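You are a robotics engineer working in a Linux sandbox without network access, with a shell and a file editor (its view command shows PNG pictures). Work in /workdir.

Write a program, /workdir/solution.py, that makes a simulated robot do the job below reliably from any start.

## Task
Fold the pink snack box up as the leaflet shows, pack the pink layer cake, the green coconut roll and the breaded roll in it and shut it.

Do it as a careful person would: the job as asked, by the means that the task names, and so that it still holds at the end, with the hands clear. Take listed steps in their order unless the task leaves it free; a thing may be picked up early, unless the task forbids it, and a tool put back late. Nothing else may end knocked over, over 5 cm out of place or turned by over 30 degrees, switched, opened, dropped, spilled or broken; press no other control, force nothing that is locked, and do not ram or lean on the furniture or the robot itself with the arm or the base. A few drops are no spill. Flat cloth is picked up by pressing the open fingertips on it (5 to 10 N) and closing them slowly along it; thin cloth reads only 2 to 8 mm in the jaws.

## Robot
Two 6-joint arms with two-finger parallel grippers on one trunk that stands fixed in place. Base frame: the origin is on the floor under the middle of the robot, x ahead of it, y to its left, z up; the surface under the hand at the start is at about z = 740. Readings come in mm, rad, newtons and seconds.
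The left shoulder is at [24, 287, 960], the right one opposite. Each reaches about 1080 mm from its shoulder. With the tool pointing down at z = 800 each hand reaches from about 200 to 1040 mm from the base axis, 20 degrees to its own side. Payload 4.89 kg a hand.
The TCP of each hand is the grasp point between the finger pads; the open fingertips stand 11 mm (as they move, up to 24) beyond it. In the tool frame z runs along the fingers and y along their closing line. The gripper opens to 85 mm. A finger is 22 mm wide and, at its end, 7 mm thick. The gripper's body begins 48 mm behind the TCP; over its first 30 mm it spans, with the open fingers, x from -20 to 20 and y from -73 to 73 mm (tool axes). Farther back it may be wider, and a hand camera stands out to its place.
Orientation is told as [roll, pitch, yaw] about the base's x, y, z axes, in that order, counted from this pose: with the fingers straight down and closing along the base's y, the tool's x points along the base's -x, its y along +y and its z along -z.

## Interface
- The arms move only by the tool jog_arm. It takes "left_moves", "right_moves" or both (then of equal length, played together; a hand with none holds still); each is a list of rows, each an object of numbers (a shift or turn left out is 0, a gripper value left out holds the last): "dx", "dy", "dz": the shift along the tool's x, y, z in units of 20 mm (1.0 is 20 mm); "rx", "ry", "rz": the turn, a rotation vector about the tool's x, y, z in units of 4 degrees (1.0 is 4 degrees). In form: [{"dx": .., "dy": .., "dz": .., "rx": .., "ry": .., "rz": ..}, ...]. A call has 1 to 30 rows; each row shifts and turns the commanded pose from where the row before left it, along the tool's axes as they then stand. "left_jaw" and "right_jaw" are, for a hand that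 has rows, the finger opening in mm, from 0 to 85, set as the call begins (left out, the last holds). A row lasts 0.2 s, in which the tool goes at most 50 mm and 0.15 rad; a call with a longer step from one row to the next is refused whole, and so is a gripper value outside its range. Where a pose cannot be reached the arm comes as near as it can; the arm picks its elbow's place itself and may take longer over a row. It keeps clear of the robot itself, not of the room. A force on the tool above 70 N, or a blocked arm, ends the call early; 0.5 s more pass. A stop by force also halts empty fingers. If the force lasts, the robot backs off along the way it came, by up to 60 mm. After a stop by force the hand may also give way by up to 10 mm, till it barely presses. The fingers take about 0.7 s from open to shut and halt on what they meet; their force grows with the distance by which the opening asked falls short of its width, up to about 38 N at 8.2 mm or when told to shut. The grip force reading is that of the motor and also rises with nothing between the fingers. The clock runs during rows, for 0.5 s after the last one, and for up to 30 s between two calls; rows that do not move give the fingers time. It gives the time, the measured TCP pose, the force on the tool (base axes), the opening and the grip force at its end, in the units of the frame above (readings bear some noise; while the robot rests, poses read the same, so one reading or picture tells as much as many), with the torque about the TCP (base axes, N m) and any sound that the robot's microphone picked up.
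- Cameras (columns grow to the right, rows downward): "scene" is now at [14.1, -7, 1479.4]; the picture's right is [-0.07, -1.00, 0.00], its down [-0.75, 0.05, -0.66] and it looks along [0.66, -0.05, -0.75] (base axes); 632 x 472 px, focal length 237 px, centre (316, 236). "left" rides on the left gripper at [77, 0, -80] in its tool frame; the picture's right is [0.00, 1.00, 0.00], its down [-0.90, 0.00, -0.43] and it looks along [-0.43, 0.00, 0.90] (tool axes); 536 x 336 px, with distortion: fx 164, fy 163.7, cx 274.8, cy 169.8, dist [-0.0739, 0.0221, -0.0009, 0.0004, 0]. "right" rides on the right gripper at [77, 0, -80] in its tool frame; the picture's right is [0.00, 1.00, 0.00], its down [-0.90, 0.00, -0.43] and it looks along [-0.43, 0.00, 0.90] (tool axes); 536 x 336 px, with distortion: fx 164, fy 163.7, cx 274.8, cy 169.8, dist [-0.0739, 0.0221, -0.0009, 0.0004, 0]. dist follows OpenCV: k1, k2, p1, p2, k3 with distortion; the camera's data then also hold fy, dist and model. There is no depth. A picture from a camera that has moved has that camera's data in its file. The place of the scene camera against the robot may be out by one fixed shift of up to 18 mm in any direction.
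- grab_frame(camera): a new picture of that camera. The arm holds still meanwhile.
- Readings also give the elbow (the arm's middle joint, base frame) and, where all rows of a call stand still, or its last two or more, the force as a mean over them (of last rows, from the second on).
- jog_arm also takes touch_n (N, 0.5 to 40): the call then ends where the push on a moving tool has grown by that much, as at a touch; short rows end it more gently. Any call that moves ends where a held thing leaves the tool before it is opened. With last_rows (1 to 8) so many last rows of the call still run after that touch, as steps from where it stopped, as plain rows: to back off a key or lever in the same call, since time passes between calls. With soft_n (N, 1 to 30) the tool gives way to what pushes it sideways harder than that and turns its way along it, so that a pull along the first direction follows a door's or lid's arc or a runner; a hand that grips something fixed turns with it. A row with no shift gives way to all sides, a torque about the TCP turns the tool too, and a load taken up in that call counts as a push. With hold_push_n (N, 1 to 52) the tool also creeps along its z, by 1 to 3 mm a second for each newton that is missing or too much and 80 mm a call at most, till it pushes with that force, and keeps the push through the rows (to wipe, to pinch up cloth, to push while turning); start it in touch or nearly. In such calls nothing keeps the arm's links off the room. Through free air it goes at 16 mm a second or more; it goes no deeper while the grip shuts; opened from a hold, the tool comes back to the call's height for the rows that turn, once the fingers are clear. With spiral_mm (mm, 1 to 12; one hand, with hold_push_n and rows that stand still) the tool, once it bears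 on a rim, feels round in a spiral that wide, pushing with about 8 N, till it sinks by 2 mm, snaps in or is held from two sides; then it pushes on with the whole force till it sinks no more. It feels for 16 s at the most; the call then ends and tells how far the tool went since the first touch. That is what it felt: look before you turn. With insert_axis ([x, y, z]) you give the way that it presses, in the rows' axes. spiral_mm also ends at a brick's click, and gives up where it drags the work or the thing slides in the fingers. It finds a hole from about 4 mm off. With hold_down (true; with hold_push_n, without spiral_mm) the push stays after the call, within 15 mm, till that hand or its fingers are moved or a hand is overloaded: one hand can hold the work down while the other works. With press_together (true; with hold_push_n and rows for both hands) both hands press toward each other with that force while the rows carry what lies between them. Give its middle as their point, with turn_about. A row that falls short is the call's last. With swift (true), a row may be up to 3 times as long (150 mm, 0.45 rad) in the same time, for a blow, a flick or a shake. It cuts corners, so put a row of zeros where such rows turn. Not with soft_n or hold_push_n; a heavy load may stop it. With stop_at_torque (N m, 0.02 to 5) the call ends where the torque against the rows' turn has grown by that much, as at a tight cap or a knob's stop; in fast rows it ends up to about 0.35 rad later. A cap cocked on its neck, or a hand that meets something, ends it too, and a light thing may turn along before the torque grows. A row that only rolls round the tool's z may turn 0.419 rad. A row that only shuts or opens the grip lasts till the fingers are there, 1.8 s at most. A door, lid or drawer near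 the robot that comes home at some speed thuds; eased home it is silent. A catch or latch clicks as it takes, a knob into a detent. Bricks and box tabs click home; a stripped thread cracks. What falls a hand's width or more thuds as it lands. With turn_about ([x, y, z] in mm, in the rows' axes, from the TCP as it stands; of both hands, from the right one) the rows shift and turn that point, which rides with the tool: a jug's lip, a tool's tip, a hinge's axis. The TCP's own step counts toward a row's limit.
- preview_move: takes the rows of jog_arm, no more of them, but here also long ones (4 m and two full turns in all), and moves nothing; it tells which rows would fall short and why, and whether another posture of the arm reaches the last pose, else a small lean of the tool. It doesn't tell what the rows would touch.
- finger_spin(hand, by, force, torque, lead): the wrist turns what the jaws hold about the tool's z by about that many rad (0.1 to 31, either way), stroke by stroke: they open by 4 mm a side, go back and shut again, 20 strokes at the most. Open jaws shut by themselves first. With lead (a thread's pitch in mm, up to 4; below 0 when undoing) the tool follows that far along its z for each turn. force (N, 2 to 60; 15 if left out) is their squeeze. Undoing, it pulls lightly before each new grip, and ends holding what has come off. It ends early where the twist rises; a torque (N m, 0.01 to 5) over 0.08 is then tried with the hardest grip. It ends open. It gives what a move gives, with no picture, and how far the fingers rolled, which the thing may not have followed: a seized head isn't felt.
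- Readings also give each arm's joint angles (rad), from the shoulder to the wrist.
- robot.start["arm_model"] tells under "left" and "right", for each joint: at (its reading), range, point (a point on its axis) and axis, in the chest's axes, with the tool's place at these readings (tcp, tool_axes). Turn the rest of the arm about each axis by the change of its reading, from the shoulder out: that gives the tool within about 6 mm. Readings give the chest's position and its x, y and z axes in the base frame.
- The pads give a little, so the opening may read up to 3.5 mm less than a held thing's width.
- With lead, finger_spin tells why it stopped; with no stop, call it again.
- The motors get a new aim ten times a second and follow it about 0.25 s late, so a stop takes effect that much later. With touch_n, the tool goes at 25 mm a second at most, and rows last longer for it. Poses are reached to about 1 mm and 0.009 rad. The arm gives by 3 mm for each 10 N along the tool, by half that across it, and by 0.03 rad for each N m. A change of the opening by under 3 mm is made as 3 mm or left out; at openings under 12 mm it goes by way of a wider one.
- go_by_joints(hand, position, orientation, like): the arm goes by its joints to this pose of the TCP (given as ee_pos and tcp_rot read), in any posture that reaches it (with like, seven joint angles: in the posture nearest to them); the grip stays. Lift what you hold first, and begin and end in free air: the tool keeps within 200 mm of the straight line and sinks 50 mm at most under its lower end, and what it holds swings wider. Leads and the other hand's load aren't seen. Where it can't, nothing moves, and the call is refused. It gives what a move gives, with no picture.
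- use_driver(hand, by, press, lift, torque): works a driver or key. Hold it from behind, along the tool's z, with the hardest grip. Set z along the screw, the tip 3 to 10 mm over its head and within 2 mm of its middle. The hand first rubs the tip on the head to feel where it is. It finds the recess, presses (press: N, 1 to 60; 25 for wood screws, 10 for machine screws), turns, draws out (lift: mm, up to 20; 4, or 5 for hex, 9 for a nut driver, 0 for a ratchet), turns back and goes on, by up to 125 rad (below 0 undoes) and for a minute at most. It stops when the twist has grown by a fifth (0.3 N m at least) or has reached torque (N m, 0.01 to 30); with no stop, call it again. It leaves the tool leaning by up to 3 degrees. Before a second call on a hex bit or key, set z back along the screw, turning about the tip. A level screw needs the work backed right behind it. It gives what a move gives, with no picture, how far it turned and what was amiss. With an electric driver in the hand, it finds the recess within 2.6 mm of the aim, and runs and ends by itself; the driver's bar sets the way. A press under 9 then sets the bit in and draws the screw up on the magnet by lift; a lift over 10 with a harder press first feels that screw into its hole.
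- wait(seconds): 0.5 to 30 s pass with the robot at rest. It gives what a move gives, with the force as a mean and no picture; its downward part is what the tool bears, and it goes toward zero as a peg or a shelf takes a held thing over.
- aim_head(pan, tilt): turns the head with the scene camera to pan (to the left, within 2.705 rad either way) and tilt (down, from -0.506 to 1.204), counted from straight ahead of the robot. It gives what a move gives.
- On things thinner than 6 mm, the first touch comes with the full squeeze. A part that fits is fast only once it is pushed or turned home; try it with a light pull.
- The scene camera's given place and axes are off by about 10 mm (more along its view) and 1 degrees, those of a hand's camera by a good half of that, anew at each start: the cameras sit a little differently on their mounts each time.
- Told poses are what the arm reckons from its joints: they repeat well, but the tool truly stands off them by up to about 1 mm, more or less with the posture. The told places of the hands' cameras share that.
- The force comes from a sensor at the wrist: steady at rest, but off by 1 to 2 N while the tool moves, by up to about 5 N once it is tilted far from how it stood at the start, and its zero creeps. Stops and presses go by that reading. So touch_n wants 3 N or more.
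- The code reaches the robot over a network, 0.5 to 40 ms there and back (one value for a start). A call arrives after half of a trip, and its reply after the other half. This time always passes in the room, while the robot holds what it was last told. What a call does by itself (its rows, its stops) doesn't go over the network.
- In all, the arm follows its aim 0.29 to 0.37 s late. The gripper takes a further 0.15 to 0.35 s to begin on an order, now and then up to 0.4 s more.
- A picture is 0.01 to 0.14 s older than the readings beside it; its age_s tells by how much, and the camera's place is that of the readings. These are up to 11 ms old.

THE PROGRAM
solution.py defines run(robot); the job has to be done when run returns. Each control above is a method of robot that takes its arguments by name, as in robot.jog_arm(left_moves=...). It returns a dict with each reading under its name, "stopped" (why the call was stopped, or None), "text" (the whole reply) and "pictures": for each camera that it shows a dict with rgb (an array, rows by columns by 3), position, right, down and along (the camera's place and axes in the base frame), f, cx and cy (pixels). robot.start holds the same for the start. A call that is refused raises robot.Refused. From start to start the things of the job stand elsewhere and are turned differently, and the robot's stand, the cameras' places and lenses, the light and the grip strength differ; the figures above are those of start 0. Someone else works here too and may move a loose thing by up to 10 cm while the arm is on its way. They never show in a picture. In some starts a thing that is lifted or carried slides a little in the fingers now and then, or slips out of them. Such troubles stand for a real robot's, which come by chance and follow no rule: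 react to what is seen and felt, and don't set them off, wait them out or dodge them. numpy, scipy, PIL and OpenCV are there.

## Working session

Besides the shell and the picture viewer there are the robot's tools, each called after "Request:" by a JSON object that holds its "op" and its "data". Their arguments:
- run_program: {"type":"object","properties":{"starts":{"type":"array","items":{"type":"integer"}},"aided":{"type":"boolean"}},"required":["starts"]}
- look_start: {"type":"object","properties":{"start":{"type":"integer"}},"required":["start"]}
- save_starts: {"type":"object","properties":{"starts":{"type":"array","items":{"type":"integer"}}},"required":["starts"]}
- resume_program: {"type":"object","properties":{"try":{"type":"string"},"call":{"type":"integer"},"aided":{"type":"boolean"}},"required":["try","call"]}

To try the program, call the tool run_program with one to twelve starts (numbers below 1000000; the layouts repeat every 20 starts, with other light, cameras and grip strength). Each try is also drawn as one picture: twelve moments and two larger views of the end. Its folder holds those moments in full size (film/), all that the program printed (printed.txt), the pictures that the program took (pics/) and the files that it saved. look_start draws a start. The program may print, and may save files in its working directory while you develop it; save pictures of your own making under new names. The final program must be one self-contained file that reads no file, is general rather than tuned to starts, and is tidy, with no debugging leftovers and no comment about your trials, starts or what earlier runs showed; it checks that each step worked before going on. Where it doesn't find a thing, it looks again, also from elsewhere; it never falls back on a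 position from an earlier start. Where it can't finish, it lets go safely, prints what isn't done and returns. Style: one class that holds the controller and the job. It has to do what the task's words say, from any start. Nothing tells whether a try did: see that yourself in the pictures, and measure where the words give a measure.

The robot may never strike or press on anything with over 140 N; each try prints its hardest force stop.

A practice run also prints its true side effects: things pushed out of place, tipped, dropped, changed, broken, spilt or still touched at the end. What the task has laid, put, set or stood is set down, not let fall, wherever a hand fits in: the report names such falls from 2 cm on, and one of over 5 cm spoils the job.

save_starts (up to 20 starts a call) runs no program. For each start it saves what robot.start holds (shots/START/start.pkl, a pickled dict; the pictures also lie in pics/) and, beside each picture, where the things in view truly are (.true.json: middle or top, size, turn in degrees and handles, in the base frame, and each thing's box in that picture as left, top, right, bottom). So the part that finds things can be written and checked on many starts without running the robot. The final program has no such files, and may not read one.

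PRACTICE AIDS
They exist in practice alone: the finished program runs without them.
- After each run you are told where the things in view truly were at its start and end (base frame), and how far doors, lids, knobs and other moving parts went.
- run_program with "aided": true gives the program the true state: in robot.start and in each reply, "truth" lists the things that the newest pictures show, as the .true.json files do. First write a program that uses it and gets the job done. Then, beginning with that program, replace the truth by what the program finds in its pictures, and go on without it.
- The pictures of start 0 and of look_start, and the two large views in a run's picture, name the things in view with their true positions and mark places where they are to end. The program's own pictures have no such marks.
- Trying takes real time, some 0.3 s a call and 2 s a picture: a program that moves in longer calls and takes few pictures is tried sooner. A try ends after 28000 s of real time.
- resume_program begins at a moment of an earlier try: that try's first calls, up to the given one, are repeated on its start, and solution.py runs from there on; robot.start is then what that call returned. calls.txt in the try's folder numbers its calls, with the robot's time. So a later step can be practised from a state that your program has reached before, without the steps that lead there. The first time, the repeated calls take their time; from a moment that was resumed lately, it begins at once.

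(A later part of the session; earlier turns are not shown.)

```bash
cd /workdir && sed -n 1,420p solution.py
```

```text
"""Folds the pink snack box, packs the three snacks in it and shuts it.

One hand holds the card down while the other folds it with shut fingers, far enough past square
to spring back upright. The hand cameras follow the work: a jointed model of the card is fitted
to its outline, which gives the box's place and the angles of its folds.

Lengths are in mm and angles in degrees. The work is planned in the box frame: its origin lies on
the table under the middle of the box's floor, y points to the lid and z up.
"""
from collections import namedtuple

import cv2
import numpy as np
from scipy.optimize import least_squares
from scipy.spatial.transform import Rotation

ATTEMPTS = 5  # at each step
TABLE_Z = 740.0
UP = np.array([0.0, 0.0, 1.0])

# The card: its thickness, the places of its creases and the lengths of its panels.
CARD = 3.0
SIDE_X, WALL_Y, EAR_Y, WING_X, TAB_X = 86.6, 66.6, 63.2, 82.1, 47.0
WALL, WALL_TOP, INNER_WALL, LID, FLAP = 50.0, 6.8, 48.0, 123.2, 42.5
LID_Y, FLAP_Y, RIM_Z = WALL_Y + WALL, WALL_Y + WALL + LID, WALL + CARD
SIDES = {"far": 1, "near": -1}

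# Colours, as they look once a camera is balanced on the card.
CARD_RGB = np.array([148.0, 105.0, 109.0])
TABLE_HUE = np.array([0.36, 0.34, 0.30])
Snack = namedtuple("Snack", "name length width hue rise")  # its hue shows this far above its middle
SNACKS = (
    Snack("pink layer cake", 66, 32, (0.53, 0.20, 0.27), 8),
    Snack("green coconut roll", 72, 30, (0.31, 0.52, 0.17), 2),
    Snack("breaded roll", 70, 32, (0.51, 0.34, 0.15), 2),
)
SNACK_Z, GRIP_Z, CARRY_Z = 14.5, 8.0, 70.0  # heights of a lying snack's middle and of the fingertips

# The hands. Points of the shut fingertips in the tool frame: the middle, the corner on the
# camera's side (heel) and the corner opposite (toe).
TIP = np.array([0.0, 0.0, 24.0])
HEEL = np.array([11.0, 0.0, 24.0])
TOE = np.array([-11.0, 0.0, 24.0])
FINGER = 14.0  # the room that a finger takes up beside a snack
FINGERS_DOWN = np.diag([-1.0, 1.0, -1.0])
Pinch = namedtuple("Pinch", "x radius tilt")  # the radius is counted outward from the flap's crease
LID_PINCH = Pinch(0, -18, 0)
FLAP_PINCH = Pinch(-45, 21, 22)  # tilted, so that the wrist swings past the other hand
ARM_STIFFNESS = 2.4  # N/mm
OUTWARD = {"left": 1, "right": -1}
OTHER = {"left": "right", "right": "left"}

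# The places of the fingertips from which the hands look at the box.
Lookout = namedtuple("Lookout", "hand place lean")
FRONT = Lookout("right", (0, -70, 125), 15)
BACK = Lookout("left", (0, 185, 160), 15)
ABOVE_LID = Lookout("left", (0, 205, 235), 15)
FACING_LID = Lookout("right", (0, -25, 190), 52)

Panel = namedtuple("Panel", "parent crease out outline")
View = namedtuple("View", "place axes lens rgb hue tint pink")


class Setback(Exception):
    """A step did not go as it should."""


# ---------------------------------------------------------------------- geometry


def cos_sin(angle):
    return np.cos(np.radians(angle)), np.sin(np.radians(angle))


def rotation(vector):
    return cv2.Rodrigues(np.radians(vector))[0]


def turn(axis, angle):
    return rotation(np.eye(3)["xyz".index(axis)] * angle)


def sweep(first, last, step):
    return np.linspace(first, last, int(np.ceil(np.linalg.norm(last - first) / step)) + 1)


def across(hand, lean=0.0):
    """Fingers closing along x, the camera and the lean of the wrist to the hand's own side."""
    return turn("x", -OUTWARD[hand] * lean) @ turn("z", -90 * OUTWARD[hand]) @ FINGERS_DOWN


def along(hand, lean=0.0):
    """Fingers closing along y, the camera to the robot, the wrist leaning to the hand's own side."""
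    return turn("x", -OUTWARD[hand] * lean) @ FINGERS_DOWN


def astride(angle, x):
    """The right hand over a snack at this x in the box, leaning to keep its knuckle off the side wall."""
    return turn("y", -x / 8) @ turn("z", angle) @ across("right")


def on_lid(wall, lid, radius):
    """The place on the lid's outside at a distance from its crease, for these two fold angles."""
    crease = (0, WALL_Y, CARD / 2) + turn("x", wall) @ (0, WALL, 0)
    return crease + turn("x", wall + lid) @ (0, radius, -CARD / 2)


def pinch_pose(pinch, wall, lid, flap=0.0):
    """The left hand's pose when it reaches over the flap's edge, for these three fold angles."""
    crease = on_lid(wall, lid, LID) + turn("x", wall + lid) @ (0, 0, CARD / 2)
    slope = turn("x", wall + lid + flap)
    return crease + slope @ (pinch.x, pinch.radius, 0), slope @ turn("z", pinch.tilt) @ along("left", 90)


def finger_parts(opening):
    """The corners, in the tool frame, of blocks that enclose the fingers and their links."""
    pad = opening / 2
    finger = (pad - 2, 26), (pad + 13, 26), (pad - 2, -30), (pad + 20, -30)
    link = (pad, -20), (pad + 24, -20), (0, -70), (75, -55), (75, -70)
    return [
        np.array([(x, side * y, z) for y, z in section for x in (-depth, depth)])
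        for section, depth in ((finger, 13), (link, 20))
        for side in (-1, 1)
    ]


def lay_out_blank():
    """The panels of the flat blank, each after the one that it hangs on."""
    panels = {}

    def add(name, parent, crease, out, corners):
        corners = np.array([(x, y, 0.0) for x, y in corners])
        outline = np.vstack([sweep(a, b, 4)[:-1] for a, b in zip(corners, np.roll(corners, -1, axis=0))])
        out = np.array([*out, 0.0])
        panels[name] = Panel(parent, crease * out, out, outline)

    def add_strip(name, parent, end, crease, length, half_width, taper=0.0, tab=()):
        half = [(half_width, crease)] + [(x, crease + length + y) for x, y in ((half_width - taper, 0), *tab)]
        add(name, parent, crease, (0, end), np.multiply(half + [(-x, y) for x, y in reversed(half)], (1, end)))

    add_strip("floor", None, 1, -WALL_Y, 2 * WALL_Y, SIDE_X)
    add_strip("front wall", "floor", -1, WALL_Y, WALL, SIDE_X)
    add_strip("wall top", "front wall", -1, LID_Y, WALL_TOP, WING_X)
    tab = (TAB_X + 18, 0), (TAB_X + 16, CARD), (TAB_X - 16, CARD), (TAB_X - 18, 0)
    add_strip("inner wall", "wall top", -1, LID_Y + WALL_TOP, INNER_WALL, WING_X, tab=tab)
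    add_strip("back wall", "floor", 1, WALL_Y, WALL, SIDE_X)
    add_strip("lid", "back wall", 1, LID_Y, LID, WING_X)
    add_strip("flap", "lid", 1, FLAP_Y, FLAP, 78, taper=14)
    for name, side in SIDES.items():
        wall = [(SIDE_X, -EAR_Y), (SIDE_X + WALL, -EAR_Y), (SIDE_X + WALL, EAR_Y), (SIDE_X, EAR_Y)]
        add(name + " side", "floor", SIDE_X, (side, 0), np.multiply(wall, (side, 1)))
        for ear_name, end, tip in ((" front ear", -1, 122.7), (" back ear", 1, 120.8)):
            ear = [(88.5, EAR_Y), (134.8, EAR_Y), (134.8, tip - 21), (130.5, tip - 10), (122, tip), (88.5, tip)]
            add(name + ear_name, name + " side", EAR_Y, (0, end), np.multiply(ear, (side, end)))
        wing = [(0, 121.5), (16.5, 130.5), (31, 147.5), (FLAP, 169), (FLAP, 217), (0, 233)]
        add(name + " wing", "lid", WING_X, (side, 0), np.add(wing, (WING_X, 0)) * (side, 1))
    return panels


PANELS = lay_out_blank()


def box_outlines(spot, folds, eye):
    """The outlines of the panels' faces that are turned to the eye, in the base frame."""
    frames = {None: (np.array([*spot[:2], TABLE_Z + CARD / 2]), turn("z", spot[2]))}
    outlines = []
    for name, panel in PANELS.items():
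        origin, axes = frames[panel.parent]
        if folds[name]:
            fold = rotation(np.array([panel.out[1], -panel.out[0], 0]) * folds[name])
            origin, axes = origin + axes @ (panel.crease - fold @ panel.crease), axes @ fold
        frames[name] = origin, axes
        face = panel.outline + np.sign((eye - origin) @ axes[:, 2]) * CARD / 2 * UP
        outlines.append(origin + face @ axes.T)
    return outlines


# ---------------------------------------------------------------------- pictures


def make_view(picture, balance):
    """A picture with its maps; "pink" is 1 on the card, -1 off it and 0 in the dark and on the rolls."""
    rgb = cv2.GaussianBlur((picture["rgb"] * balance).astype(np.float32), (0, 0), 0.7)
    brightness = rgb.sum(axis=2) + 1
    hue, tint = rgb / brightness[..., None], rgb @ np.float32([1.0, -2.5, 1.5])
    telling = np.clip((brightness - 110) / 50, 0, 1) * np.clip((hue[..., 2] - 0.2) / 0.04, 0, 1)
    pink = np.clip((tint / brightness - 0.045) / 0.04, -1, 1) * telling
    axes = np.column_stack([picture["right"], picture["down"], picture["along"]])
    return View(np.array(picture["position"], float), axes, picture, rgb, hue, tint, pink)


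def remounted(view, mount):
    """The view with its camera shifted and turned on its mount."""
    return view._replace(place=view.place + view.axes @ mount[:3], axes=view.axes @ rotation(mount[3:]))


def to_pixels(view, points):
    local = (points - view.place) @ view.axes
    depth = np.maximum(local[..., 2], 1.0)
    x, y = np.clip(local[..., 0] / depth, -4, 4), np.clip(local[..., 1] / depth, -4, 4)
    k1, k2, p1, p2, k3 = view.lens["dist"]
    r2 = np.minimum(x * x + y * y, 5.0)
    gain = 1 + r2 * (k1 + r2 * (k2 + r2 * k3))
    column = view.lens["f"] * (x * gain + 2 * p1 * x * y + p2 * (r2 + 2 * x * x)) + view.lens["cx"]
    row = view.lens["fy"] * (y * gain + 2 * p2 * x * y + p1 * (r2 + 2 * y * y)) + view.lens["cy"]
    return np.stack([column, row], axis=-1)


def sample(image, pixels):
    return cv2.remap(image, pixels.astype(np.float32), None, cv2.INTER_LINEAR)


def fill(shape, polygons):
    mask = np.zeros(shape, np.uint8)
    for polygon in polygons:
        cv2.fillPoly(mask, [np.round(polygon * 16).astype(np.int32)], 1, shift=4)
    return mask.astype(np.float32)


def stencil_mean(chart, outlines, angle, pitch):
    """For each cell of a chart, the chart's mean inside the outlines when they are turned and laid there."""
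    polygons = [outline[:, :2] @ turn("z", angle)[:2, :2].T / pitch for outline in outlines]
    half = int(np.abs(np.vstack(polygons)).max()) + 2
    stencil = fill((2 * half + 1, 2 * half + 1), [polygon + half for polygon in polygons])
    return cv2.filter2D(chart, -1, stencil / stencil.sum(), borderType=cv2.BORDER_CONSTANT)


def silhouette(view, spot, folds):
    return fill(view.pink.shape, [to_pixels(view, outline) for outline in box_outlines(spot, folds, view.place)])


def overlap(view, spot, folds):
    return float((view.pink * silhouette(view, spot, folds)).sum())


def match_edges(view, spot, folds, span):
    """Seeks the card's edge within so many pixels of each point on the model's silhouette.

    Returns the numbers of the points that found one, the pixels found and the silhouette's normals.
    """
    polygons = [to_pixels(view, outline) for outline in box_outlines(spot, folds, view.place)]
    normals = []
    for polygon in polygons:
        tangent = np.roll(polygon, -1, axis=0) - np.roll(polygon, 1, axis=0)
        winding = np.sign(cv2.contourArea(polygon.astype(np.float32), oriented=True))
        normals.append(winding * tangent[:, ::-1] * (1, -1) / (np.linalg.norm(tangent, axis=1)[:, None] + 1e-9))
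    pixels, normals = np.vstack(polygons), np.vstack(normals)
    offsets = np.arange(-span - 3, span + 3.1, 0.5)
    probes = pixels[:, None] + offsets[:, None] * normals[:, None]
    tint, pink = sample(view.tint, probes), sample(view.pink, probes)
    offsets, drop = offsets[6:-6], np.maximum(tint[:, 4:-8] - tint[:, 8:-4], 0)
    edge = drop * (pink[:, :-12] > 0.4) * (pink[:, 12:] < -0.4)
    weights = drop**3 * (np.abs(offsets - offsets[edge.argmax(axis=1), None]) <= 1.5) + 1e-9
    found = pixels + normals * (weights @ offsets / weights.sum(axis=1))[:, None]
    outermost = sample(fill(view.pink.shape, polygons), (pixels + 2.5 * normals)[None])[0] < 0.2
    chosen = np.flatnonzero(outermost & (edge.max(axis=1) > 10))
    chosen = chosen[np.unique(found[chosen] // 3, axis=0, return_index=True)[1]]  # thinned where they crowd
    return chosen, found[chosen], normals[chosen]


def fit_edges(views, spot, folds, loose=(), free_mount=False):
    """Fits the box's spot, its loose folds and perhaps the camera's mount to the card's edges.

    Returns these three and the number of edge points that agree with them in the worst view.
    """
    guess = np.array([*spot, *[folds[name] for name in loose], *np.zeros(6 * free_mount)], float)
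    leeway = np.array([1.5, 1.5, 1] + [6] * len(loose) + [6, 6, 8, 1, 1, 1] * free_mount)

    def unpack(changes):
        values = guess + leeway * changes
        return values[:3], {**folds, **dict(zip(loose, values[3:]))}, values[-6:] if free_mount else np.zeros(6)

    def misfit(changes, matches):
        spot, folds, mount = unpack(changes)
        gaps = [changes]
        for view, (chosen, found, normals) in zip(views, matches):
            points = np.vstack(box_outlines(spot, folds, view.place))[chosen]
            gaps.append(((to_pixels(remounted(view, mount), points) - found) * normals).sum(axis=1))
        return np.concatenate(gaps)

    changes = np.zeros(len(guess))
    for span in (14, 8, 4, 3):
        spot, folds, mount = unpack(changes)
        matches = [match_edges(remounted(view, mount), spot, folds, span) for view in views]
        result = least_squares(misfit, changes, args=(matches,), loss="cauchy", f_scale=span / 5, ftol=1e-4)
        changes = result.x
    gaps = np.split(result.fun[len(guess) :], np.cumsum([len(chosen) for chosen, _, _ in matches[:-1]]).astype(int))
    return *unpack(changes), min(np.sum(np.abs(gap) < 1.2) for gap in gaps)


def snack_map(view, snack):
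    """How strongly each pixel shows the snack's colour."""
    way = snack.hue - TABLE_HUE
    off = view.hue - TABLE_HUE
    share = off @ way / (way @ way)
    stray = np.linalg.norm(off - share[..., None] * way, axis=2) / np.linalg.norm(way)
    return (np.clip(2 * (share - stray) - 0.7, 0, 1) * view.rgb.sum(axis=2) / 260).astype(np.float32)


class BoxPacker:
    def __init__(self, robot):
        self.robot = robot
        self.state = robot.start
        self.aims = {}  # commanded poses of the hands that press on something
        self.tare = {hand: np.zeros(3) for hand in OUTWARD}
        self.mounts = {hand: np.zeros(6) for hand in OUTWARD}
        self.balance = {hand: np.ones(3) for hand in OUTWARD}
        self.spot = np.zeros(3)  # x, y and turn of the box in the base frame
        self.work_spot = None
        self.folds = dict.fromkeys(PANELS, 0.0)
        self.loose = ()  # the folds that are being worked on
        self.snack_places = {}  # where the snacks were last seen, in the base frame
        self.slips = dict.fromkeys(SNACKS, 0)
        self.holder = None
        self.pinching = False  # whether the lid or its flap is between the left hand's fingers
        self.clicks = 0
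        self.setbacks = 0

    @property
    def origin(self):
        return np.array([*self.spot[:2], TABLE_Z])

    @property
    def axes(self):
        return turn("z", self.spot[2])

    def to_base(self, places):
        return self.origin + np.asarray(places) @ self.axes.T

    def to_box(self, places):
        return (places - self.origin) @ self.axes

    # ------------------------------------------------------------------ moving

    def pose(self, hand, point=TIP, commanded=False):
        """Place of a tool point and orientation of the hand."""
        if commanded and hand in self.aims:
            tcp, axes = self.aims[hand]
        else:
            tcp = np.array(self.state[hand + "_ee_pos"], float)
            axes = Rotation.from_euler("xyz", self.state[hand + "_tcp_rot"]).as_matrix() @ FINGERS_DOWN
        return self.to_box(tcp + axes @ point), self.axes.T @ axes

    def force(self, hand):
        return self.axes.T @ (np.array(self.state[hand + "_force"]) - self.tare[hand])

    def zero_force(self, hand):
        self.tare[hand] = np.array(self.state[hand + "_force"], float)

    def plan_rows(self, hand, path, point, step):
        """Rows that lead the tool point along the path of places or (place, orientation) pairs."""
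        place, axes = self.pose(hand, point, commanded=True)
        rows = []
        for waypoint in path:
            goal, goal_axes = waypoint if len(waypoint) == 2 else (waypoint, axes)
            shift = np.asarray(goal, float) - place
            spin = Rotation.from_matrix(axes.T @ goal_axes).as_rotvec(degrees=True)
            count = max(1, int(np.ceil(max(np.linalg.norm(shift) / step, np.linalg.norm(spin) / 7))))
            for _ in range(count):
                turned = axes @ rotation(spin / count)
                stride = axes.T @ (shift / count + (axes - turned) @ point)
                values = [*(stride / 20), *(spin / count / 4)]
                rows.append(dict(zip(("dx", "dy", "dz", "rx", "ry", "rz"), map(float, values))))
                axes = turned
            place = place + shift
        self.aims[hand] = self.to_base(place - axes @ point), self.axes @ axes
        return rows

    def take_reply(self, reply):
        self.state = reply
        self.clicks += sum(line.count("click") for line in reply["text"].splitlines() if line.startswith("heard"))

    def command(self, control, **order):
        try:
            self.take_reply(control(**order))
            trouble = self.state["stopped"]
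        except self.robot.Refused as refusal:
            trouble = f"a move was refused: {refusal}"
        if trouble:
            self.aims.clear()
            raise Setback(trouble)

    def move(self, hand, *path, point=TIP, step=30.0, pressing=False, **options):
        """Moves one hand. A move that ends pressing keeps its commanded pose for the next one."""
        rows = self.plan_rows(hand, path, point, step)
        for first in range(0, len(rows), 30):
            self.command(self.robot.jog_arm, **{hand + "_moves": rows[first : first + 30]}, **options)
        if not pressing:
            del self.aims[hand]

    def shift(self, hand, by, **options):
        self.move(hand, self.pose(hand, commanded=True)[0] + by, **options)

    def wait(self, seconds):
        self.command(self.robot.wait, seconds=seconds)

    def travel(self, hand, place, axes, point=TIP, jaw=0.0, height=100.0, **descent):
        """Goes up, over and down to a place; the fingers change only once they are up."""
        here, height = self.pose(hand, point)[0], max(height, place[2])
        if here[2] < height - 3:
            self.move(hand, (*here[:2], height), point=point)
        self.move(hand, ((*place[:2], height), axes), point=point, **{hand + "_jaw": float(jaw)})
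        if place[2] < height:
            self.move(hand, (place, axes), point=point, step=20, **descent)

    def stand_by(self, hand):
        self.travel(hand, (0, 290, 170) if hand == "left" else (0, -170, 130), across(hand, 12))

    def bear(self, hand, load, sideways=(0.0, 0.0, 0.0)):
        """Trims a pressing hand till it pushes down with the load and sideways as asked."""
        for _ in range(4):
            error = self.force(hand) + sideways - load * UP
            if np.linalg.norm(error) < 2.5:
                return
            self.shift(hand, np.clip(error / (1.2 * ARM_STIFFNESS), -5, 5), step=3, pressing=True)

    def press_on(self, hand, place, lean, load, point):
        """Comes down on a place with shut fingers and presses it against the table."""
        self.travel(hand, place + 4 * UP, across(hand, lean), point, touch_n=8)
        self.zero_force(hand)
```

```bash
cd /workdir && sed -n 420,780p solution.py
```

```text
        self.zero_force(hand)
        self.move(hand, place - 0.6 * load / ARM_STIFFNESS * UP, point=point, step=3, pressing=True)
        self.bear(hand, load)

    def ease_off(self, hand):
        self.move(hand, self.pose(hand)[0], self.pose(hand)[0] + 8 * UP, step=4)

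    def set_jaw(self, hand, opening):
        self.take_reply(self.robot.jog_arm(**{hand + "_moves": [{}], hand + "_jaw": float(opening)}))

    def unpinch(self):
        self.set_jaw("left", 30)
        place, axes = self.pose("left")
        self.move("left", (place, axes), place - 85 * axes[:, 2], step=15)
        self.pinching = False
        self.travel("left", ABOVE_LID.place, across("left", ABOVE_LID.lean))

    def let_go(self):
        """Takes both hands off the work, the one that holds it last."""
        last, self.holder = self.holder or "left", None
        for hand in (OTHER[last], last):
            if hand == "left" and self.pinching:
                self.unpinch()
            elif hand in self.aims:
                self.ease_off(hand)
            self.stand_by(hand)

    # ------------------------------------------------------------------ looking

    def look(self, hand):
        """A new view from a hand's camera, in which nothing is concluded where fingers may be."""
        picture = self.robot.grab_frame(camera=hand)["pictures"][hand]
        view = remounted(make_view(picture, self.balance[hand]), self.mounts[hand])
        hulls = []
        for owner in OUTWARD:
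            tcp, axes = self.pose(owner, np.zeros(3))
            for corners in finger_parts(self.state[owner + "_gripper_width"]):
                pixels = to_pixels(view, self.to_base(tcp + corners @ axes.T))
                hulls.append(cv2.convexHull(pixels.astype(np.float32))[:, 0])
        return view._replace(pink=view.pink * (1 - fill(view.pink.shape, hulls)))

    def chart(self, view, image, middle, span, pitch):
        """One of a view's maps redrawn on the level plane round a place, and the places of its cells."""
        steps = np.arange(-span, span + 1, pitch)
        cells = middle + np.dstack([*np.meshgrid(steps, steps), np.zeros((len(steps), len(steps)))])
        return sample(image, to_pixels(view, self.to_base(cells))), cells

    def search_box(self, view):
        """The spot where the box's shape covers the most pink, and how well it covers there."""
        eye = self.to_box(view.place)
        outlines = [self.to_box(outline) for outline in box_outlines(self.spot, self.folds, view.place)]
        shadows = [eye + (outline - eye) * eye[2] / np.maximum(eye[2] - outline[:, 2:], 80) for outline in outlines]
        chart, cells = self.chart(view, view.pink, np.zeros(3), 480, 4)
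        angles = np.arange(-60, 61, 3)
        cover = np.array([stencil_mean(chart, shadows, angle, 4) for angle in angles])
        best, row, column = np.unravel_index(cover.argmax(), cover.shape)
        return np.array([*self.to_base(cells[row, column])[:2], self.spot[2] + angles[best]]), cover.max()

    def fit_box(self, view):
        """Brings the box's spot and loose folds up to date; tells whether the view bears them out."""
        fits = []
        for spot in (self.spot, self.search_box(view)[0]):
            folds = self.folds
            fits.append(fit_edges([view], spot, folds, self.loose))
            for name in self.loose * 2:
                trials = [{**folds, name: angle} for angle in (folds[name], *range(0, 110, 6))]
                folds = max(trials, key=lambda trial: overlap(view, spot, trial))
            if folds != self.folds:
                fits.append(fit_edges([view], spot, folds, self.loose))
        merits = [overlap(view, spot, folds) + 2 * agreeing for spot, folds, _, agreeing in fits]
        merits[0] += 100  # what was expected stands unless something else is clearly better
        spot, folds, _, agreeing = fits[np.argmax(merits)]
        inside = view.pink[silhouette(view, spot, folds) > 0]
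        if agreeing < 22 or inside.sum() < 0.8 * np.abs(inside).sum():
            return False
        self.spot, self.folds = spot, folds
        return True

    def locate(self, lookout):
        """Looks at the box from a lookout, from higher up if need be."""
        hand, place, lean = lookout
        for aside, higher in ((0, 0), (0, 0), (-60, 60), (0, 0), (40, 130), (0, 0)):
            self.travel(hand, np.add(place, (aside, 0, higher)), across(hand, lean))
            before = self.spot
            if self.fit_box(self.look(hand)) and np.abs(self.spot - before).max() < 20:
                return
        raise Setback("the box is not to be seen")

    def find_blank(self):
        for y in (100, -50, 250):
            self.spot = np.array([620.0, y, 0.0])
            self.travel("left", (0, 0, 260), along("left"))
            self.spot, cover = self.search_box(self.look("left"))
            if cover > 0.55:
                return
        raise Setback("the flat box is not to be seen")

    def calibrate(self, hand):
        """Learns a camera's colours and its seat on its mount from several views of the flat blank."""
        self.stand_by(OTHER[hand])
        middle = np.array([0, 30 + 30 * OUTWARD[hand], 130])
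        views = []
        for axes in (across(hand), along(hand, 25), turn("z", 70 * OUTWARD[hand]) @ along(hand), along(hand, -10)):
            self.travel(hand, middle, axes)
            views.append(self.look(hand))
        spot = self.search_box(views[-1])[0]
        card = np.vstack([view.rgb[silhouette(view, spot, self.folds) * view.pink > 0.5] for view in views])
        if len(card) < 10000:
            raise Setback("the flat box is not where it was")
        self.balance[hand] = self.balance[hand] * CARD_RGB / np.median(card, axis=0)
        views = [make_view(view.lens, self.balance[hand]) for view in views]
        spot, _, mount, agreeing = fit_edges(views, spot, self.folds, free_mount=True)
        if agreeing < 90:
            raise Setback("the views of the flat box do not agree")
        self.spot, self.mounts[hand] = spot, mount

    def find_table_edge(self):
        """The x of the table's brown near edge beside the box, and the edge's turn."""
        square = self.axes.T
        steps, angles = np.arange(-320.0, 0), np.arange(-10, 11)
        cells = np.dstack(np.broadcast_arrays(steps, np.arange(-400.0, 400, 4)[:, None], 0))
        for y in (60, 240, -40):
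            self.travel("left", square @ (-260, y, 150), square @ turn("y", -15) @ along("left"))
            view = self.look("left")
            maps = np.dstack([np.clip(view.hue[..., 1] - view.hue[..., 2], 0, 0.15), view.pink <= 0])
            charts = np.array([sample(maps, to_pixels(view, self.origin + cells @ turn("z", a).T)) for a in angles])
            brown, bare = charts[..., 0], charts[..., :-6, 1] * charts[..., 6:, 1]  # the card may hide part of it
            drops = ((brown[..., :-6] - brown[..., 6:]) * bare).sum(axis=1) / (bare.sum(axis=1) + 20)
            best, step = np.unravel_index(drops.argmax(), drops.shape)
            if drops.max() > 0.02:
                return self.spot[0] + steps[step + 3], angles[best]
        raise Setback("the table's edge is not to be seen")

    def spot_snack(self, view, snack, near, span):
        """The snack's place and turn, if it lies within the span of a place at its own height."""
        chart, cells = self.chart(view, snack_map(view, snack), near + snack.rise * UP, span + 50, 1.5)
        body = np.array([(-1, -1), (1, -1), (1, 1), (-1, 1)]) * (snack.width / 2, snack.length / 2)
        flank = body * (0.15, 0.9) + (snack.width / 2 + 6, 0)
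        angles = np.arange(-118, 61, 3)
        contrast = []
        for angle in angles:
            inside, *flanks = [stencil_mean(chart, [shape], angle, 1.5) for shape in (body, flank, -flank)]
            contrast.append((inside - np.maximum(*flanks)) * (np.abs(cells - near).max(axis=2) <= span))
        best, row, column = np.unravel_index(np.argmax(contrast), np.shape(contrast))
        if np.max(contrast) < 0.17:
            return None
        self.snack_places[snack] = self.to_base(cells[row, column])
        return cells[row, column], angles[best]

    def find_snack(self, snack):
        """Looks down on the place where the snack was last seen, then all round."""
        around = [(0, -280), (0, -120), (0, 0), (120, -280), (-120, -280), (0, -430), (120, -100)]
        places = [self.axes.T @ (x, y, 0) for x, y in around]
        if snack in self.snack_places:
            places.insert(0, self.to_box(self.snack_places[snack]))
        for x, y, _ in places:
            self.travel("right", (x, min(y + 60, 20), 125), across("right"), jaw=50)
            found = self.spot_snack(self.look("right"), snack, (x, y, SNACK_Z), 130)
            if found:
                return found
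        raise Setback(f"the {snack.name} is not to be seen")

    def survey(self):
        """Finds the things and picks a spot near the table's edge with room for the hands all round."""
        self.find_blank()
        self.calibrate("left")
        edge, angle = self.find_table_edge()
        self.calibrate("right")
        for snack in SNACKS:
            self.find_snack(snack)
        dish = np.median([place[1] for place in self.snack_places.values()])
        self.work_spot = np.array([edge + 105, dish + 275, angle])

    # ------------------------------------------------------------------ folding

    def slide_to_work_spot(self):
        """Shifts the flat blank with a fingertip of each hand standing in two opposite notches of it."""
        for limits in ((10, 8, 4), (10, 8, 4), (12, 10, 5), (14, 12, 6)):
            self.locate(FRONT)
            if np.all(np.abs(self.work_spot - self.spot) < limits):
                return
            shift, spin = self.to_box((*self.work_spot[:2], TABLE_Z)), self.work_spot[2] - self.spot[2]
            shift[0] += np.clip(shift[0], -6, 6)  # the play in the notches
            side = 1 if spin < 8 else -1
            notches = {"left": np.array([side * 121.5, 134, 0.6]), "right": np.array([side * -91.5, -136, 0.6])}
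            order = {}
            for hand, notch in notches.items():
                self.travel(hand, notch + 6 * UP, across(hand), touch_n=8)
                self.move(hand, notch, step=2)
                turns = [(share, turn("z", share * spin)) for share in sweep(0, 1, 0.04)]
                path = [(share * shift + turned @ notch, turned @ across(hand)) for share, turned in turns]
                order[hand + "_moves"] = self.plan_rows(hand, path, TIP, 45)
            self.command(self.robot.jog_arm, **order, touch_n=12)
            self.let_go()
        raise Setback("the box would not slide")

    def hold_down(self, hand, y, lean, load):
        """Has one hand hold the card against the table and the other look where it then lies."""
        place = np.array([0, y, CARD])
        for _ in range(4):
            if self.holder == hand and np.linalg.norm(self.pose(hand, HEEL)[0] - place) < 8:
                self.bear(hand, load)
                return
            self.let_go()
            if any(self.folds.values()):
                self.locate(FRONT)
            else:
                self.slide_to_work_spot()
            self.press_on(hand, place, lean, load, HEEL)
            self.holder = hand
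            self.locate(FRONT if hand == "left" else BACK)
        raise Setback("the box would not be held")

    def hold_rim(self, lean, load):
        """Holds the box by the front wall's outer top edge, the fingertip reaching in over it."""
        place, point = np.array([0, -WALL_Y - CARD / 2, RIM_Z]), TOE + (9, 0, 0)
        self.loose = ("back wall", "lid", "flap")
        self.let_go()
        self.locate(FRONT)
        self.press_on("right", place, lean, load, point)
        self.holder = "right"
        if self.has_moved(ABOVE_LID, 9) or self.force("right")[2] < load / 2:
            raise Setback("the finger is not on the box's rim")

    def has_moved(self, lookout, margin):
        """Looks at the box again, and keeps its known spot unless it is out by more than the margin."""
        spot = self.spot
        self.locate(lookout)
        moved = np.abs(self.spot - spot).max() > margin
        self.spot = self.spot if moved else spot
        return moved

    def expect(self, folds):
        """Notes the angles at which the folds now in hand should come to rest."""
        self.loose = tuple(folds)
        self.folds = {**self.folds, **folds}

    def check_fold(self, lookout, least, *names):
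        """Checks that the folds add up to at least an angle."""
        self.has_moved(lookout, 4)
        angle = sum(self.folds[name] for name in names)
        if angle < least:
            raise Setback(f"the {names[-1]} stands at {angle:.0f} degrees")

    def pry_up(self, hand, crease, out, length, axes, squeeze):
        """Gets a finger's flank under the edge of a flat panel.

        The flank presses on the edge and rises with it, which leaves the edge standing off the
        table; then it takes the edge again from lower down. Returns the tool point that touches
        and the function that gives its place for a fold angle and a distance from the crease.
        """
        point = TOE if axes[:, 0] @ out > 0 else HEEL

        def arc(angle, radius):
            c, s = cos_sin(angle)
            return crease + (radius * c + CARD / 2 * s) * out + (radius * s - CARD / 2 * c + 0.5) * UP

        clear = arc(0, length + 9) + 2 * UP
        self.travel(hand, clear + 4 * UP, axes, point)
        self.wait(0.5)
        self.zero_force(hand)
        self.bear(self.holder, self.force(self.holder)[2], 0.4 * squeeze * out)
        for level in (-3, 1.6, -3, 2):  # every other go stays above the table, whose edge may be in the way
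            radius = length - squeeze / ARM_STIFFNESS
            inward = [arc(0, distance) + level * UP for distance in (length + 5, radius)]
            self.move(hand, *inward, point=point, step=2, pressing=True)
            push = self.force(hand) @ out
            radius -= np.clip((squeeze - push) / ARM_STIFFNESS, -2, 4)
            self.move(hand, *[arc(a, radius) for a in sweep(2, 34, 2)], point=point, pressing=True)
            self.wait(1)
            slipped = push > 4 and self.force(hand) @ out < 2.5
            self.move(hand, arc(34, length), (*clear[:2], arc(34, length)[2]), clear, point=point, step=5)
            if not slipped:
                break
            squeeze += 2
        return point, arc

    def fold_side(self, side):
        """Folds a side wall well past square, holds it there and lets it spring back."""
        name, axes, radius = side + " side", along("right"), WALL - 7.5
        panel, clear = PANELS[name], (60 * SIDES[side], -100, 110)
        self.hold_down("left", 15, 40, 32)
        self.expect({name: 89})
        self.travel("right", clear, axes)
        point, arc = self.pry_up("right", panel.crease - (0, 12, 0), panel.out, WALL, axes, 17)
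        self.move("right", *[arc(a, radius) for a in sweep(2, 153, 5)], point=point, step=4, pressing=True)
        self.wait(8)
        self.move("right", *[arc(a, radius) for a in sweep(153, 71, 9)], point=point)
        self.travel("right", clear, axes)
        self.check_fold(FRONT, 77, name)

    def sweep_ear(self, hand, side, angle):
        """Sweeps the ear on the hand's end of a standing side round its crease."""

        def place(a):
            c, s = cos_sin(a)
            off = CARD / 2 + 10.5 * abs(c) + 11 * abs(s)
            return SIDES[side] * (SIDE_X - 36 * s + off * c), OUTWARD[hand] * (EAR_Y + 36 * c + off * s), 12

        self.travel(hand, place(-30), across(hand))
        self.move(hand, *map(place, sweep(-15, angle, 7)), pressing=True)
        self.wait(5)
        self.move(hand, *map(place, sweep(angle, 0.58 * angle - 14, 9)))

    def fold_front_ear(self, side):
        """Folds the ear in, then pushes its side square so that the front wall can roll over both."""
        self.hold_down("left", 15, 40, 32)
        self.expect({side + " front ear": 90, side + " side": 89})
        self.sweep_ear("right", side, 156)
        square_up = ((120, -90), (120, -50), (SIDE_X + 11, -50), (120, -50))
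        self.move("right", *[(SIDES[side] * x, y, 30) for x, y in square_up], step=8)
        self.check_fold(FRONT, 40, side + " front ear")

    def lift_front_wall(self):
        """Bends the front strip up by its far edge, so that a finger can get under the wall itself."""
        self.hold_down("left", 15, 40, 32)
        self.expect({"front wall": 27, "wall top": 30})
        panel, length = PANELS["front wall"], WALL + WALL_TOP + INNER_WALL
        _, arc = self.pry_up("right", panel.crease, panel.out, length, across("right"), 14)
        rise = [arc(a, length - np.interp(a, [0, 30, 72, 88], [6.5, 8, 14, 18])) for a in sweep(1, 88, 3)]
        self.move("right", *rise, point=TOE, step=6, pressing=True)
        self.wait(3)
        self.move("right", (0, -150, 75), point=TOE, step=8)
        self.check_fold(FRONT, 15, "front wall")

    def roll_front_wall(self):
        """Stands the front wall up and rolls its inner half over the ears, down into the box."""
        self.hold_down("left", 15, 40, 32)
        self.expect({"front wall": 90, "wall top": 90, "inner wall": 90})
        self.clicks = 0
        self.travel("right", (0, -165, 22), across("right"), TOE)
        self.move("right", ((0, -128, 12), across("right", 22)), point=TOE, step=8)
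        stand = [(0, -WALL_Y, 0) + turn("x", -angle) @ (0, -42, 0) for angle in sweep(15, 90, 7)]
        self.move("right", *stand, (stand[-1], across("right")), point=TOE, step=6, pressing=True)
        self.wait(3)

        def place(dip, radius):
            return (0, -63, 54) + turn("x", -dip) @ (0, radius, CARD / 2)

        self.move("right", *[place(dip, 42) for dip in sweep(-95, -40, 6)], point=TOE, step=5, pressing=True)
        for dip in (-20, -4):
            self.move("right", place(dip, 40), point=TOE, step=3, pressing=True)
        for dip, radius in ((-3, 42), (5, 41), (15, 41), (30, 43), (50, 48), (62, 50)):
            self.move("right", place(dip, radius), point=HEEL, step=2, pressing=True)
        self.tuck_tabs(0)
        self.check_fold(FRONT, 78, "front wall")

    def tuck_tabs(self, x):
        """Pushes the inner wall's foot up to the slots and presses the wall down into them."""
        self.bear("left", 40, (0, 8, 0))
        for y, z in ((-46, 8), (-54, 8), (-60, 11), (-65, 19), (-65, 5)):
            self.move("right", (x, y, z), point=HEEL, step=2, pressing=True)
        self.move("right", (x, -56, 10), (x, -45, 16), point=HEEL, step=3)
        self.bear("left", 32)
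        self.press_on("right", np.array([x, -63, RIM_Z]), 0, 42, TIP)
        self.wait(1)
        self.ease_off("right")

    def lock_front_wall(self):
        """Goes over the tabs again unless both have been heard to click."""
        for x in (0, TAB_X, -TAB_X):
```

```bash
cd /workdir && sed -n 780,1100p solution.py
```

```text
        for x in (0, TAB_X, -TAB_X):
            if self.clicks < 2:
                self.hold_down("left", 15, 40, 32)
                self.travel("right", (x, -32, 8), across("right"), HEEL, touch_n=10)
                self.tuck_tabs(x)
        if self.clicks < 2:
            raise Setback("the tabs did not click home")
        self.folds.update({name: 90 for name in PANELS if self.folds[name]})
        self.loose = ()

    def fold_back_ear(self, side):
        self.hold_down("right", 0, 35, 20)
        self.expect({side + " back ear": 95})
        self.sweep_ear("left", side, 160)
        self.check_fold(BACK, 40, side + " back ear")

    def lift_lid(self):
        """Bends the lid up by the edge of its flap, far enough for the fingers to take hold of it."""
        self.hold_down("right", 0, 35, 26)
        self.expect({"back wall": 0, "lid": 34})
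        panel, length = PANELS["lid"], LID + FLAP
        _, arc = self.pry_up("left", panel.crease, panel.out, length, across("left"), 13)
        rise = [arc(a, length - np.interp(a, [0, 30, 77], [6.5, 9, 12])) for a in sweep(1, 77, 3)]
        self.move("left", *rise, point=TOE, step=9, pressing=True)
        self.wait(3)
        self.move("left", *rise[:8:-1], (0, 310, 70), point=TOE, step=12)
        self.check_fold(ABOVE_LID, 24, "back wall", "lid")

    def take_hold(self, pinch):
        """Looks how the lifted lid stands, puts the left hand's fingers over its flap and shuts them."""
        self.loose = ("back wall", "lid", "flap") if pinch == FLAP_PINCH else ("back wall", "lid")
        self.locate(ABOVE_LID)
        folds = [self.folds[name] for name in self.loose]
        place, axes = pinch_pose(pinch, *folds)
        self.travel("left", place - (FLAP + 30 - pinch.radius) * axes[:, 2], axes, jaw=40)
        self.pinching = True
        self.move("left", (place, axes), step=8, touch_n=8)
        self.set_jaw("left", 0)

    def bend_by(self, pinch, bent, rest, dwell):
        """Takes hold, leads the folds up to the fingers to the bent angles and eases them back to rest."""
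        self.take_hold(pinch)
        folds = np.array([self.folds[name] for name in self.loose])
        self.expect(dict(zip(self.loose, rest)))
        self.move("left", *[pinch_pose(pinch, *stage) for stage in sweep(folds, bent, 4)], pressing=True)
        self.wait(dwell)
        self.move("left", *[pinch_pose(pinch, *stage) for stage in sweep(np.array(bent), rest, 4)])

    def raise_back_wall(self):
        """Stands the back wall up by the lid, which then stays in the left hand."""
        self.hold_down("right", 0, 35, 26)
        self.bend_by(LID_PINCH, (95, 6), (49, 22), 6)
        self.holder = "left"
        self.ease_off("right")
        self.check_fold(FACING_LID, 33, "back wall")

    def fold_wing(self, side):
        """The right hand gets behind a wing of the held lid and sweeps it round its crease."""
        if not self.pinching:
            self.take_hold(LID_PINCH)
        self.expect({side + " wing": 93})
        grip, axes = self.pose("left")
        slope = axes @ along("left", 90).T

        def pose(angle, radius):
            c, s = cos_sin(angle)
            off = CARD / 2 + 7 * abs(cos_sin(angle + 20)[1])
            place = SIDES[side] * (WING_X + radius * c + off * s), -24, radius * s - off * c
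            return grip + slope @ place, slope @ turn("y", 20 * SIDES[side]) @ across("right", -18)

        self.travel("right", *pose(100, 90), TOE)
        self.move("right", *[pose(a, 62) for a in sweep(90, -16, 25)], point=TOE, step=12)
        fold = [pose(a, np.interp(a, [-20, 15], [46, 35])) for a in sweep(-20, 160, 5)]
        self.move("right", *fold, point=TOE, step=4, pressing=True)
        self.wait(6)
        self.move("right", *[pose(a, 35) for a in sweep(160, 75, 9)], pose(75, 90), point=TOE)
        self.check_fold(FACING_LID, 82, side + " wing")

    def fold_flap(self):
        """Creases the flap only part of the way: its spring against the front wall keeps the lid shut."""
        self.hold_rim(22, 22)
        self.bend_by(FLAP_PINCH, (42, 3, 119), (47, 22, 65), 2)
        self.let_go()
        self.check_fold(FACING_LID, 48, "flap")
        self.loose = ()

    # ------------------------------------------------------------------ packing

    def grip_gently(self, width):
        """Closes half a millimetre at a time till the snack is felt: any tighter and it keeps a dent."""
        for opening in width - np.arange(1, 8, 0.5):
            self.set_jaw("right", opening)
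            for _ in range(4):
                if self.state["right_gripper_width"] > opening + 0.45:
                    self.set_jaw("right", opening + 5)
                    self.set_jaw("right", opening)
            squeezes = []
            for _ in range(6):
                self.wait(0.5)
                squeezes.append(self.state["right_finger_force"])
            if np.mean(squeezes) > 0.3:
                return
            self.set_jaw("right", opening + 4)
        raise Setback("the fingers met nothing")

    def holds(self, view, snack):
        between_pads, _ = self.chart(view, snack_map(view, snack), self.pose("right")[0] + 12 * UP, 9, 3)
        return np.median(between_pads) > 0.2

    def check_held(self, view, snack):
        if not self.holds(view, snack):
            self.slips[snack] += 1
            raise Setback(f"the {snack.name} is not in the fingers")

    def room_beside(self, snack, place, angle):
        """How far the box and the other snacks lie from its two long sides, where the fingers are to go."""
        view, obstacles = self.look("right"), [(PANELS["floor"].outline, FINGER)]
        for other in SNACKS:
            found = other != snack and self.spot_snack(view, other, (*place[:2], SNACK_Z), 110)
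            if found:
                end = turn("z", found[1]) @ (0, other.length / 2, 0)
                obstacles.append((sweep(found[0] - end, found[0] + end, 3), other.width / 2))
        room = np.array([40.0, 40.0])
        for points, reach in obstacles:
            for x, y, _ in (points - place) @ turn("z", angle):
                if abs(y) < 14:
                    room[int(x > 0)] = min(room[int(x > 0)], abs(x) - reach - snack.width / 2)
        return room

    def move_aside(self, snack, place, angle, distance):
        """Takes the snack by its ends and sets it down a little to one side."""
        grasp, turned = np.array([*place[:2], GRIP_Z - 2]), turn("z", angle)
        goal = grasp + turned @ (distance, 0, 0.5)
        self.travel("right", grasp + 30 * UP, turned @ along("right"), jaw=85)
        self.move("right", grasp, step=4, touch_n=4)
        self.grip_gently(snack.length)
        try:
            self.move("right", grasp + 4 * UP, goal + 4 * UP, goal, step=3)
        finally:
            self.set_jaw("right", snack.length + 8)

    def pick_up(self, snack):
        """Takes the snack across its middle; returns the pose in which it was taken."""
        for _ in range(5):
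            seen, angle = self.find_snack(snack)
            room = self.room_beside(snack, seen, angle)
            by_box = np.all(np.abs(seen[:2]) < (SIDE_X + 40, WALL_Y + 20))
            if room.min() < FINGER + 7 and not by_box:
                self.move_aside(snack, seen, angle, np.sign(room[1] - room[0]) * (FINGER + 13 - room.min()))
                continue
            height, play, x = (85, 3.5, seen[0]) if by_box else (38, min(room.min() - FINGER, 11), 0)
            axes = astride(angle, x)
            self.travel("right", (*seen[:2], height), axes, jaw=snack.width + 2 * play, height=height)
            found = self.spot_snack(self.look("right"), snack, (*seen[:2], SNACK_Z), 40)
            if found and np.linalg.norm(found[0] - seen) < 6:
                grasp = (*found[0][:2], GRIP_Z), astride(found[1], x)
                self.move("right", ((*found[0][:2], height - 4), grasp[1]), grasp, step=4, touch_n=4)
                self.grip_gently(snack.width - 0.3 * self.slips[snack])
                return grasp
        raise Setback(f"the {snack.name} does not lie ready to be taken")

    def set_down(self, place, axes, highest):
        """Lowers the snack till it rests and lets it go, unless it is stopped above the highest level."""
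        self.move("right", ((*place[:2], self.pose("right")[0][2]), axes), step=15)
        try:
            self.move("right", (*place[:2], GRIP_Z + 1), step=4, touch_n=4)
        except Setback:
            if self.pose("right")[0][2] > highest:
                raise
        self.set_jaw("right", self.state["right_gripper_width"] + 7)
        self.move("right", (*place[:2], CARRY_Z), step=12)

    def lay_in(self, snack, slot):
        """Carries the held snack low to the box, over its front wall and down to its place."""
        here = self.pose("right")[0]
        self.move("right", (*here[:2], 20), (*here[:2], 36), step=6)
        if here[1] < -125:
            self.move("right", ((slot[0], -125, 36), across("right")), step=18)
            self.check_held(self.look("right"), snack)
        self.move("right", (*self.pose("right")[0][:2], CARRY_Z), ((*slot[:2], CARRY_Z), across("right")), step=18)
        view = self.look("right")
        self.check_held(view, snack)
        if not self.fit_box(view):
            raise Setback("the box is not under the hand")
        tips = self.pose("right")[0]
        seat, _ = self.spot_snack(view, snack, tips + (SNACK_Z - GRIP_Z) * UP, 20) or (tips, 0)
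        self.set_down(slot - (0, seat[1] - tips[1], 0), astride(0, slot[0]), GRIP_Z + 10)

    @staticmethod
    def lies_inside(snack, place, angle):
        extent = np.abs(turn("z", angle)) @ (snack.width / 2, snack.length / 2, 0)
        return np.all((np.abs(place - (0, 4, 0)) + extent)[:2] < (76, 53))

    def check_packed(self, *snacks):
        self.travel("right", (0, 20, 100), across("right"), jaw=85)
        view = self.look("right")
        self.fit_box(view)
        for snack in snacks:
            found = self.spot_snack(view, snack, (0, 0, SNACK_Z), 70) or self.find_snack(snack)
            if not self.lies_inside(snack, *found):
                raise Setback(f"the {snack.name} does not lie well inside the box")

    def pack(self, snack, x):
        """Lays the snack in at this x. If that fails with the snack still in hand, it is put back."""
        self.locate(FRONT)
        if self.setbacks >= 3 and self.lies_inside(snack, *self.find_snack(snack)):
            return
        place, axes = self.pick_up(snack)
        place, axes = self.to_base(place), self.axes @ axes
        try:
            self.lay_in(snack, np.array([x, 5.0, 0.0]))
        except Setback:
            if self.holds(self.look("right"), snack):
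                self.move("right", (*self.pose("right")[0][:2], CARRY_Z), step=12)
                self.set_down(self.to_box(place), self.axes.T @ axes, CARRY_Z)
            self.snack_places[snack] = place
            raise
        self.check_packed(snack)

    # ------------------------------------------------------------------ shutting

    def swing_lid_over(self):
        """Pushes the lid from behind till the back wall stands and the flap hangs over the front wall."""
        self.travel("left", on_lid(32, 14, 60) + (0, 90, 0), across("left", 35), TOE, height=130)
        swing = ((38, 18, 60), (50, 23, 60), (62, 28, 55), (74, 33, 50), (88, 38, 50), (88, 48, 50), (88, 57, 50))
        self.move("left", *[on_lid(*stage) for stage in swing], point=TOE, step=5, pressing=True)
        self.holder = "left"

    def tuck_flap(self):
        """The left hand lowers the lid while the right one steers its flap in behind the front wall."""
        self.move("right", self.pose("right")[0], self.pose("right")[0] + (0, -10, 5), step=4)
        self.move("right", (0, -105, 60), ((0, -105, 58), across("right")), point=TOE, step=10)
        self.move("left", on_lid(88, 68, 28), point=HEEL, step=3, pressing=True)
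        self.move("right", (0, -50, 56), (0, -50, 50), point=TOE, step=3, pressing=True)
        self.move("left", on_lid(85, 84, 28), point=HEEL, step=1, pressing=True)
        self.move("right", ((0, -50, 56), across("right", 18)), point=TOE, step=1, pressing=True)
        self.move("left", on_lid(85, 102, 28), on_lid(85, 92, 28), point=HEEL, step=1, pressing=True)
        self.move("right", (0, -50, 62), (0, -80, 62), point=TOE, step=3)
        self.wait(4)
        self.ease_off("left")

    def press_lid_home(self):
        self.stand_by("right")
        self.travel("left", (0, -25, RIM_Z + 25), across("left", 20), HEEL)
        self.move("left", (0, -25, RIM_Z), point=HEEL, step=3, pressing=True)
        self.wait(6)
        self.let_go()

    def shut_lid(self):
        """Shuts the lid, and checks after a while that it has not sprung open."""
        self.hold_rim(35, 15)
        self.expect({"back wall": 89, "lid": 91, "flap": 88})
        self.swing_lid_over()
        self.tuck_flap()
        self.check_fold(FRONT, 245, "back wall", "lid", "flap")
        self.press_lid_home()
        self.wait(10)
        self.check_fold(FRONT, 172, "back wall", "lid")
        self.let_go()

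    # ------------------------------------------------------------------ the job

    def attempt(self, step, *arguments):
        """Does a step, beginning it afresh after each setback."""
        self.setbacks = 0
        while True:
            try:
                if self.setbacks:
                    self.let_go()
                return step(*arguments)
            except Setback:
                self.setbacks += 1
                if self.setbacks == ATTEMPTS:
                    raise

    def fold_box(self):
        """Makes the leaflet's folds in its order."""
        self.attempt(self.survey)
        for side in ("far", "near"):
            self.attempt(self.fold_side, side)
        for side in ("near", "far"):
            self.attempt(self.fold_front_ear, side)
        for step in (self.lift_front_wall, self.roll_front_wall, self.lock_front_wall):
            self.attempt(step)
        for side in ("near", "far"):
            self.attempt(self.fold_back_ear, side)
        for step in (self.lift_lid, self.raise_back_wall):
            self.attempt(step)
        for side in ("near", "far"):
            self.attempt(self.fold_wing, side)
        self.attempt(self.fold_flap)

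    def pack_snacks(self):
        row = sorted(SNACKS, key=lambda snack: self.snack_places[snack][0])
        for snack in SNACKS:
            self.attempt(self.pack, snack, 48.0 * (row.index(snack) - 1))
        self.attempt(self.check_packed, *SNACKS)

    def shut_box(self):
        self.attempt(self.shut_lid)

    def run(self):
        stages = {"folding the box": self.fold_box, "packing it": self.pack_snacks, "shutting it": self.shut_box}
        for done, stage in enumerate(stages.values()):
            try:
                stage()
            except Setback as setback:
                print(f"Not done: {', '.join(list(stages)[done:])} ({setback}).")
                try:
                    self.let_go()
                except Setback as stop:
                    print(f"The hands could not be cleared ({stop}).")
                return
        print("The box is folded, packed and shut.")


def run(robot):
    BoxPacker(robot).run()
```

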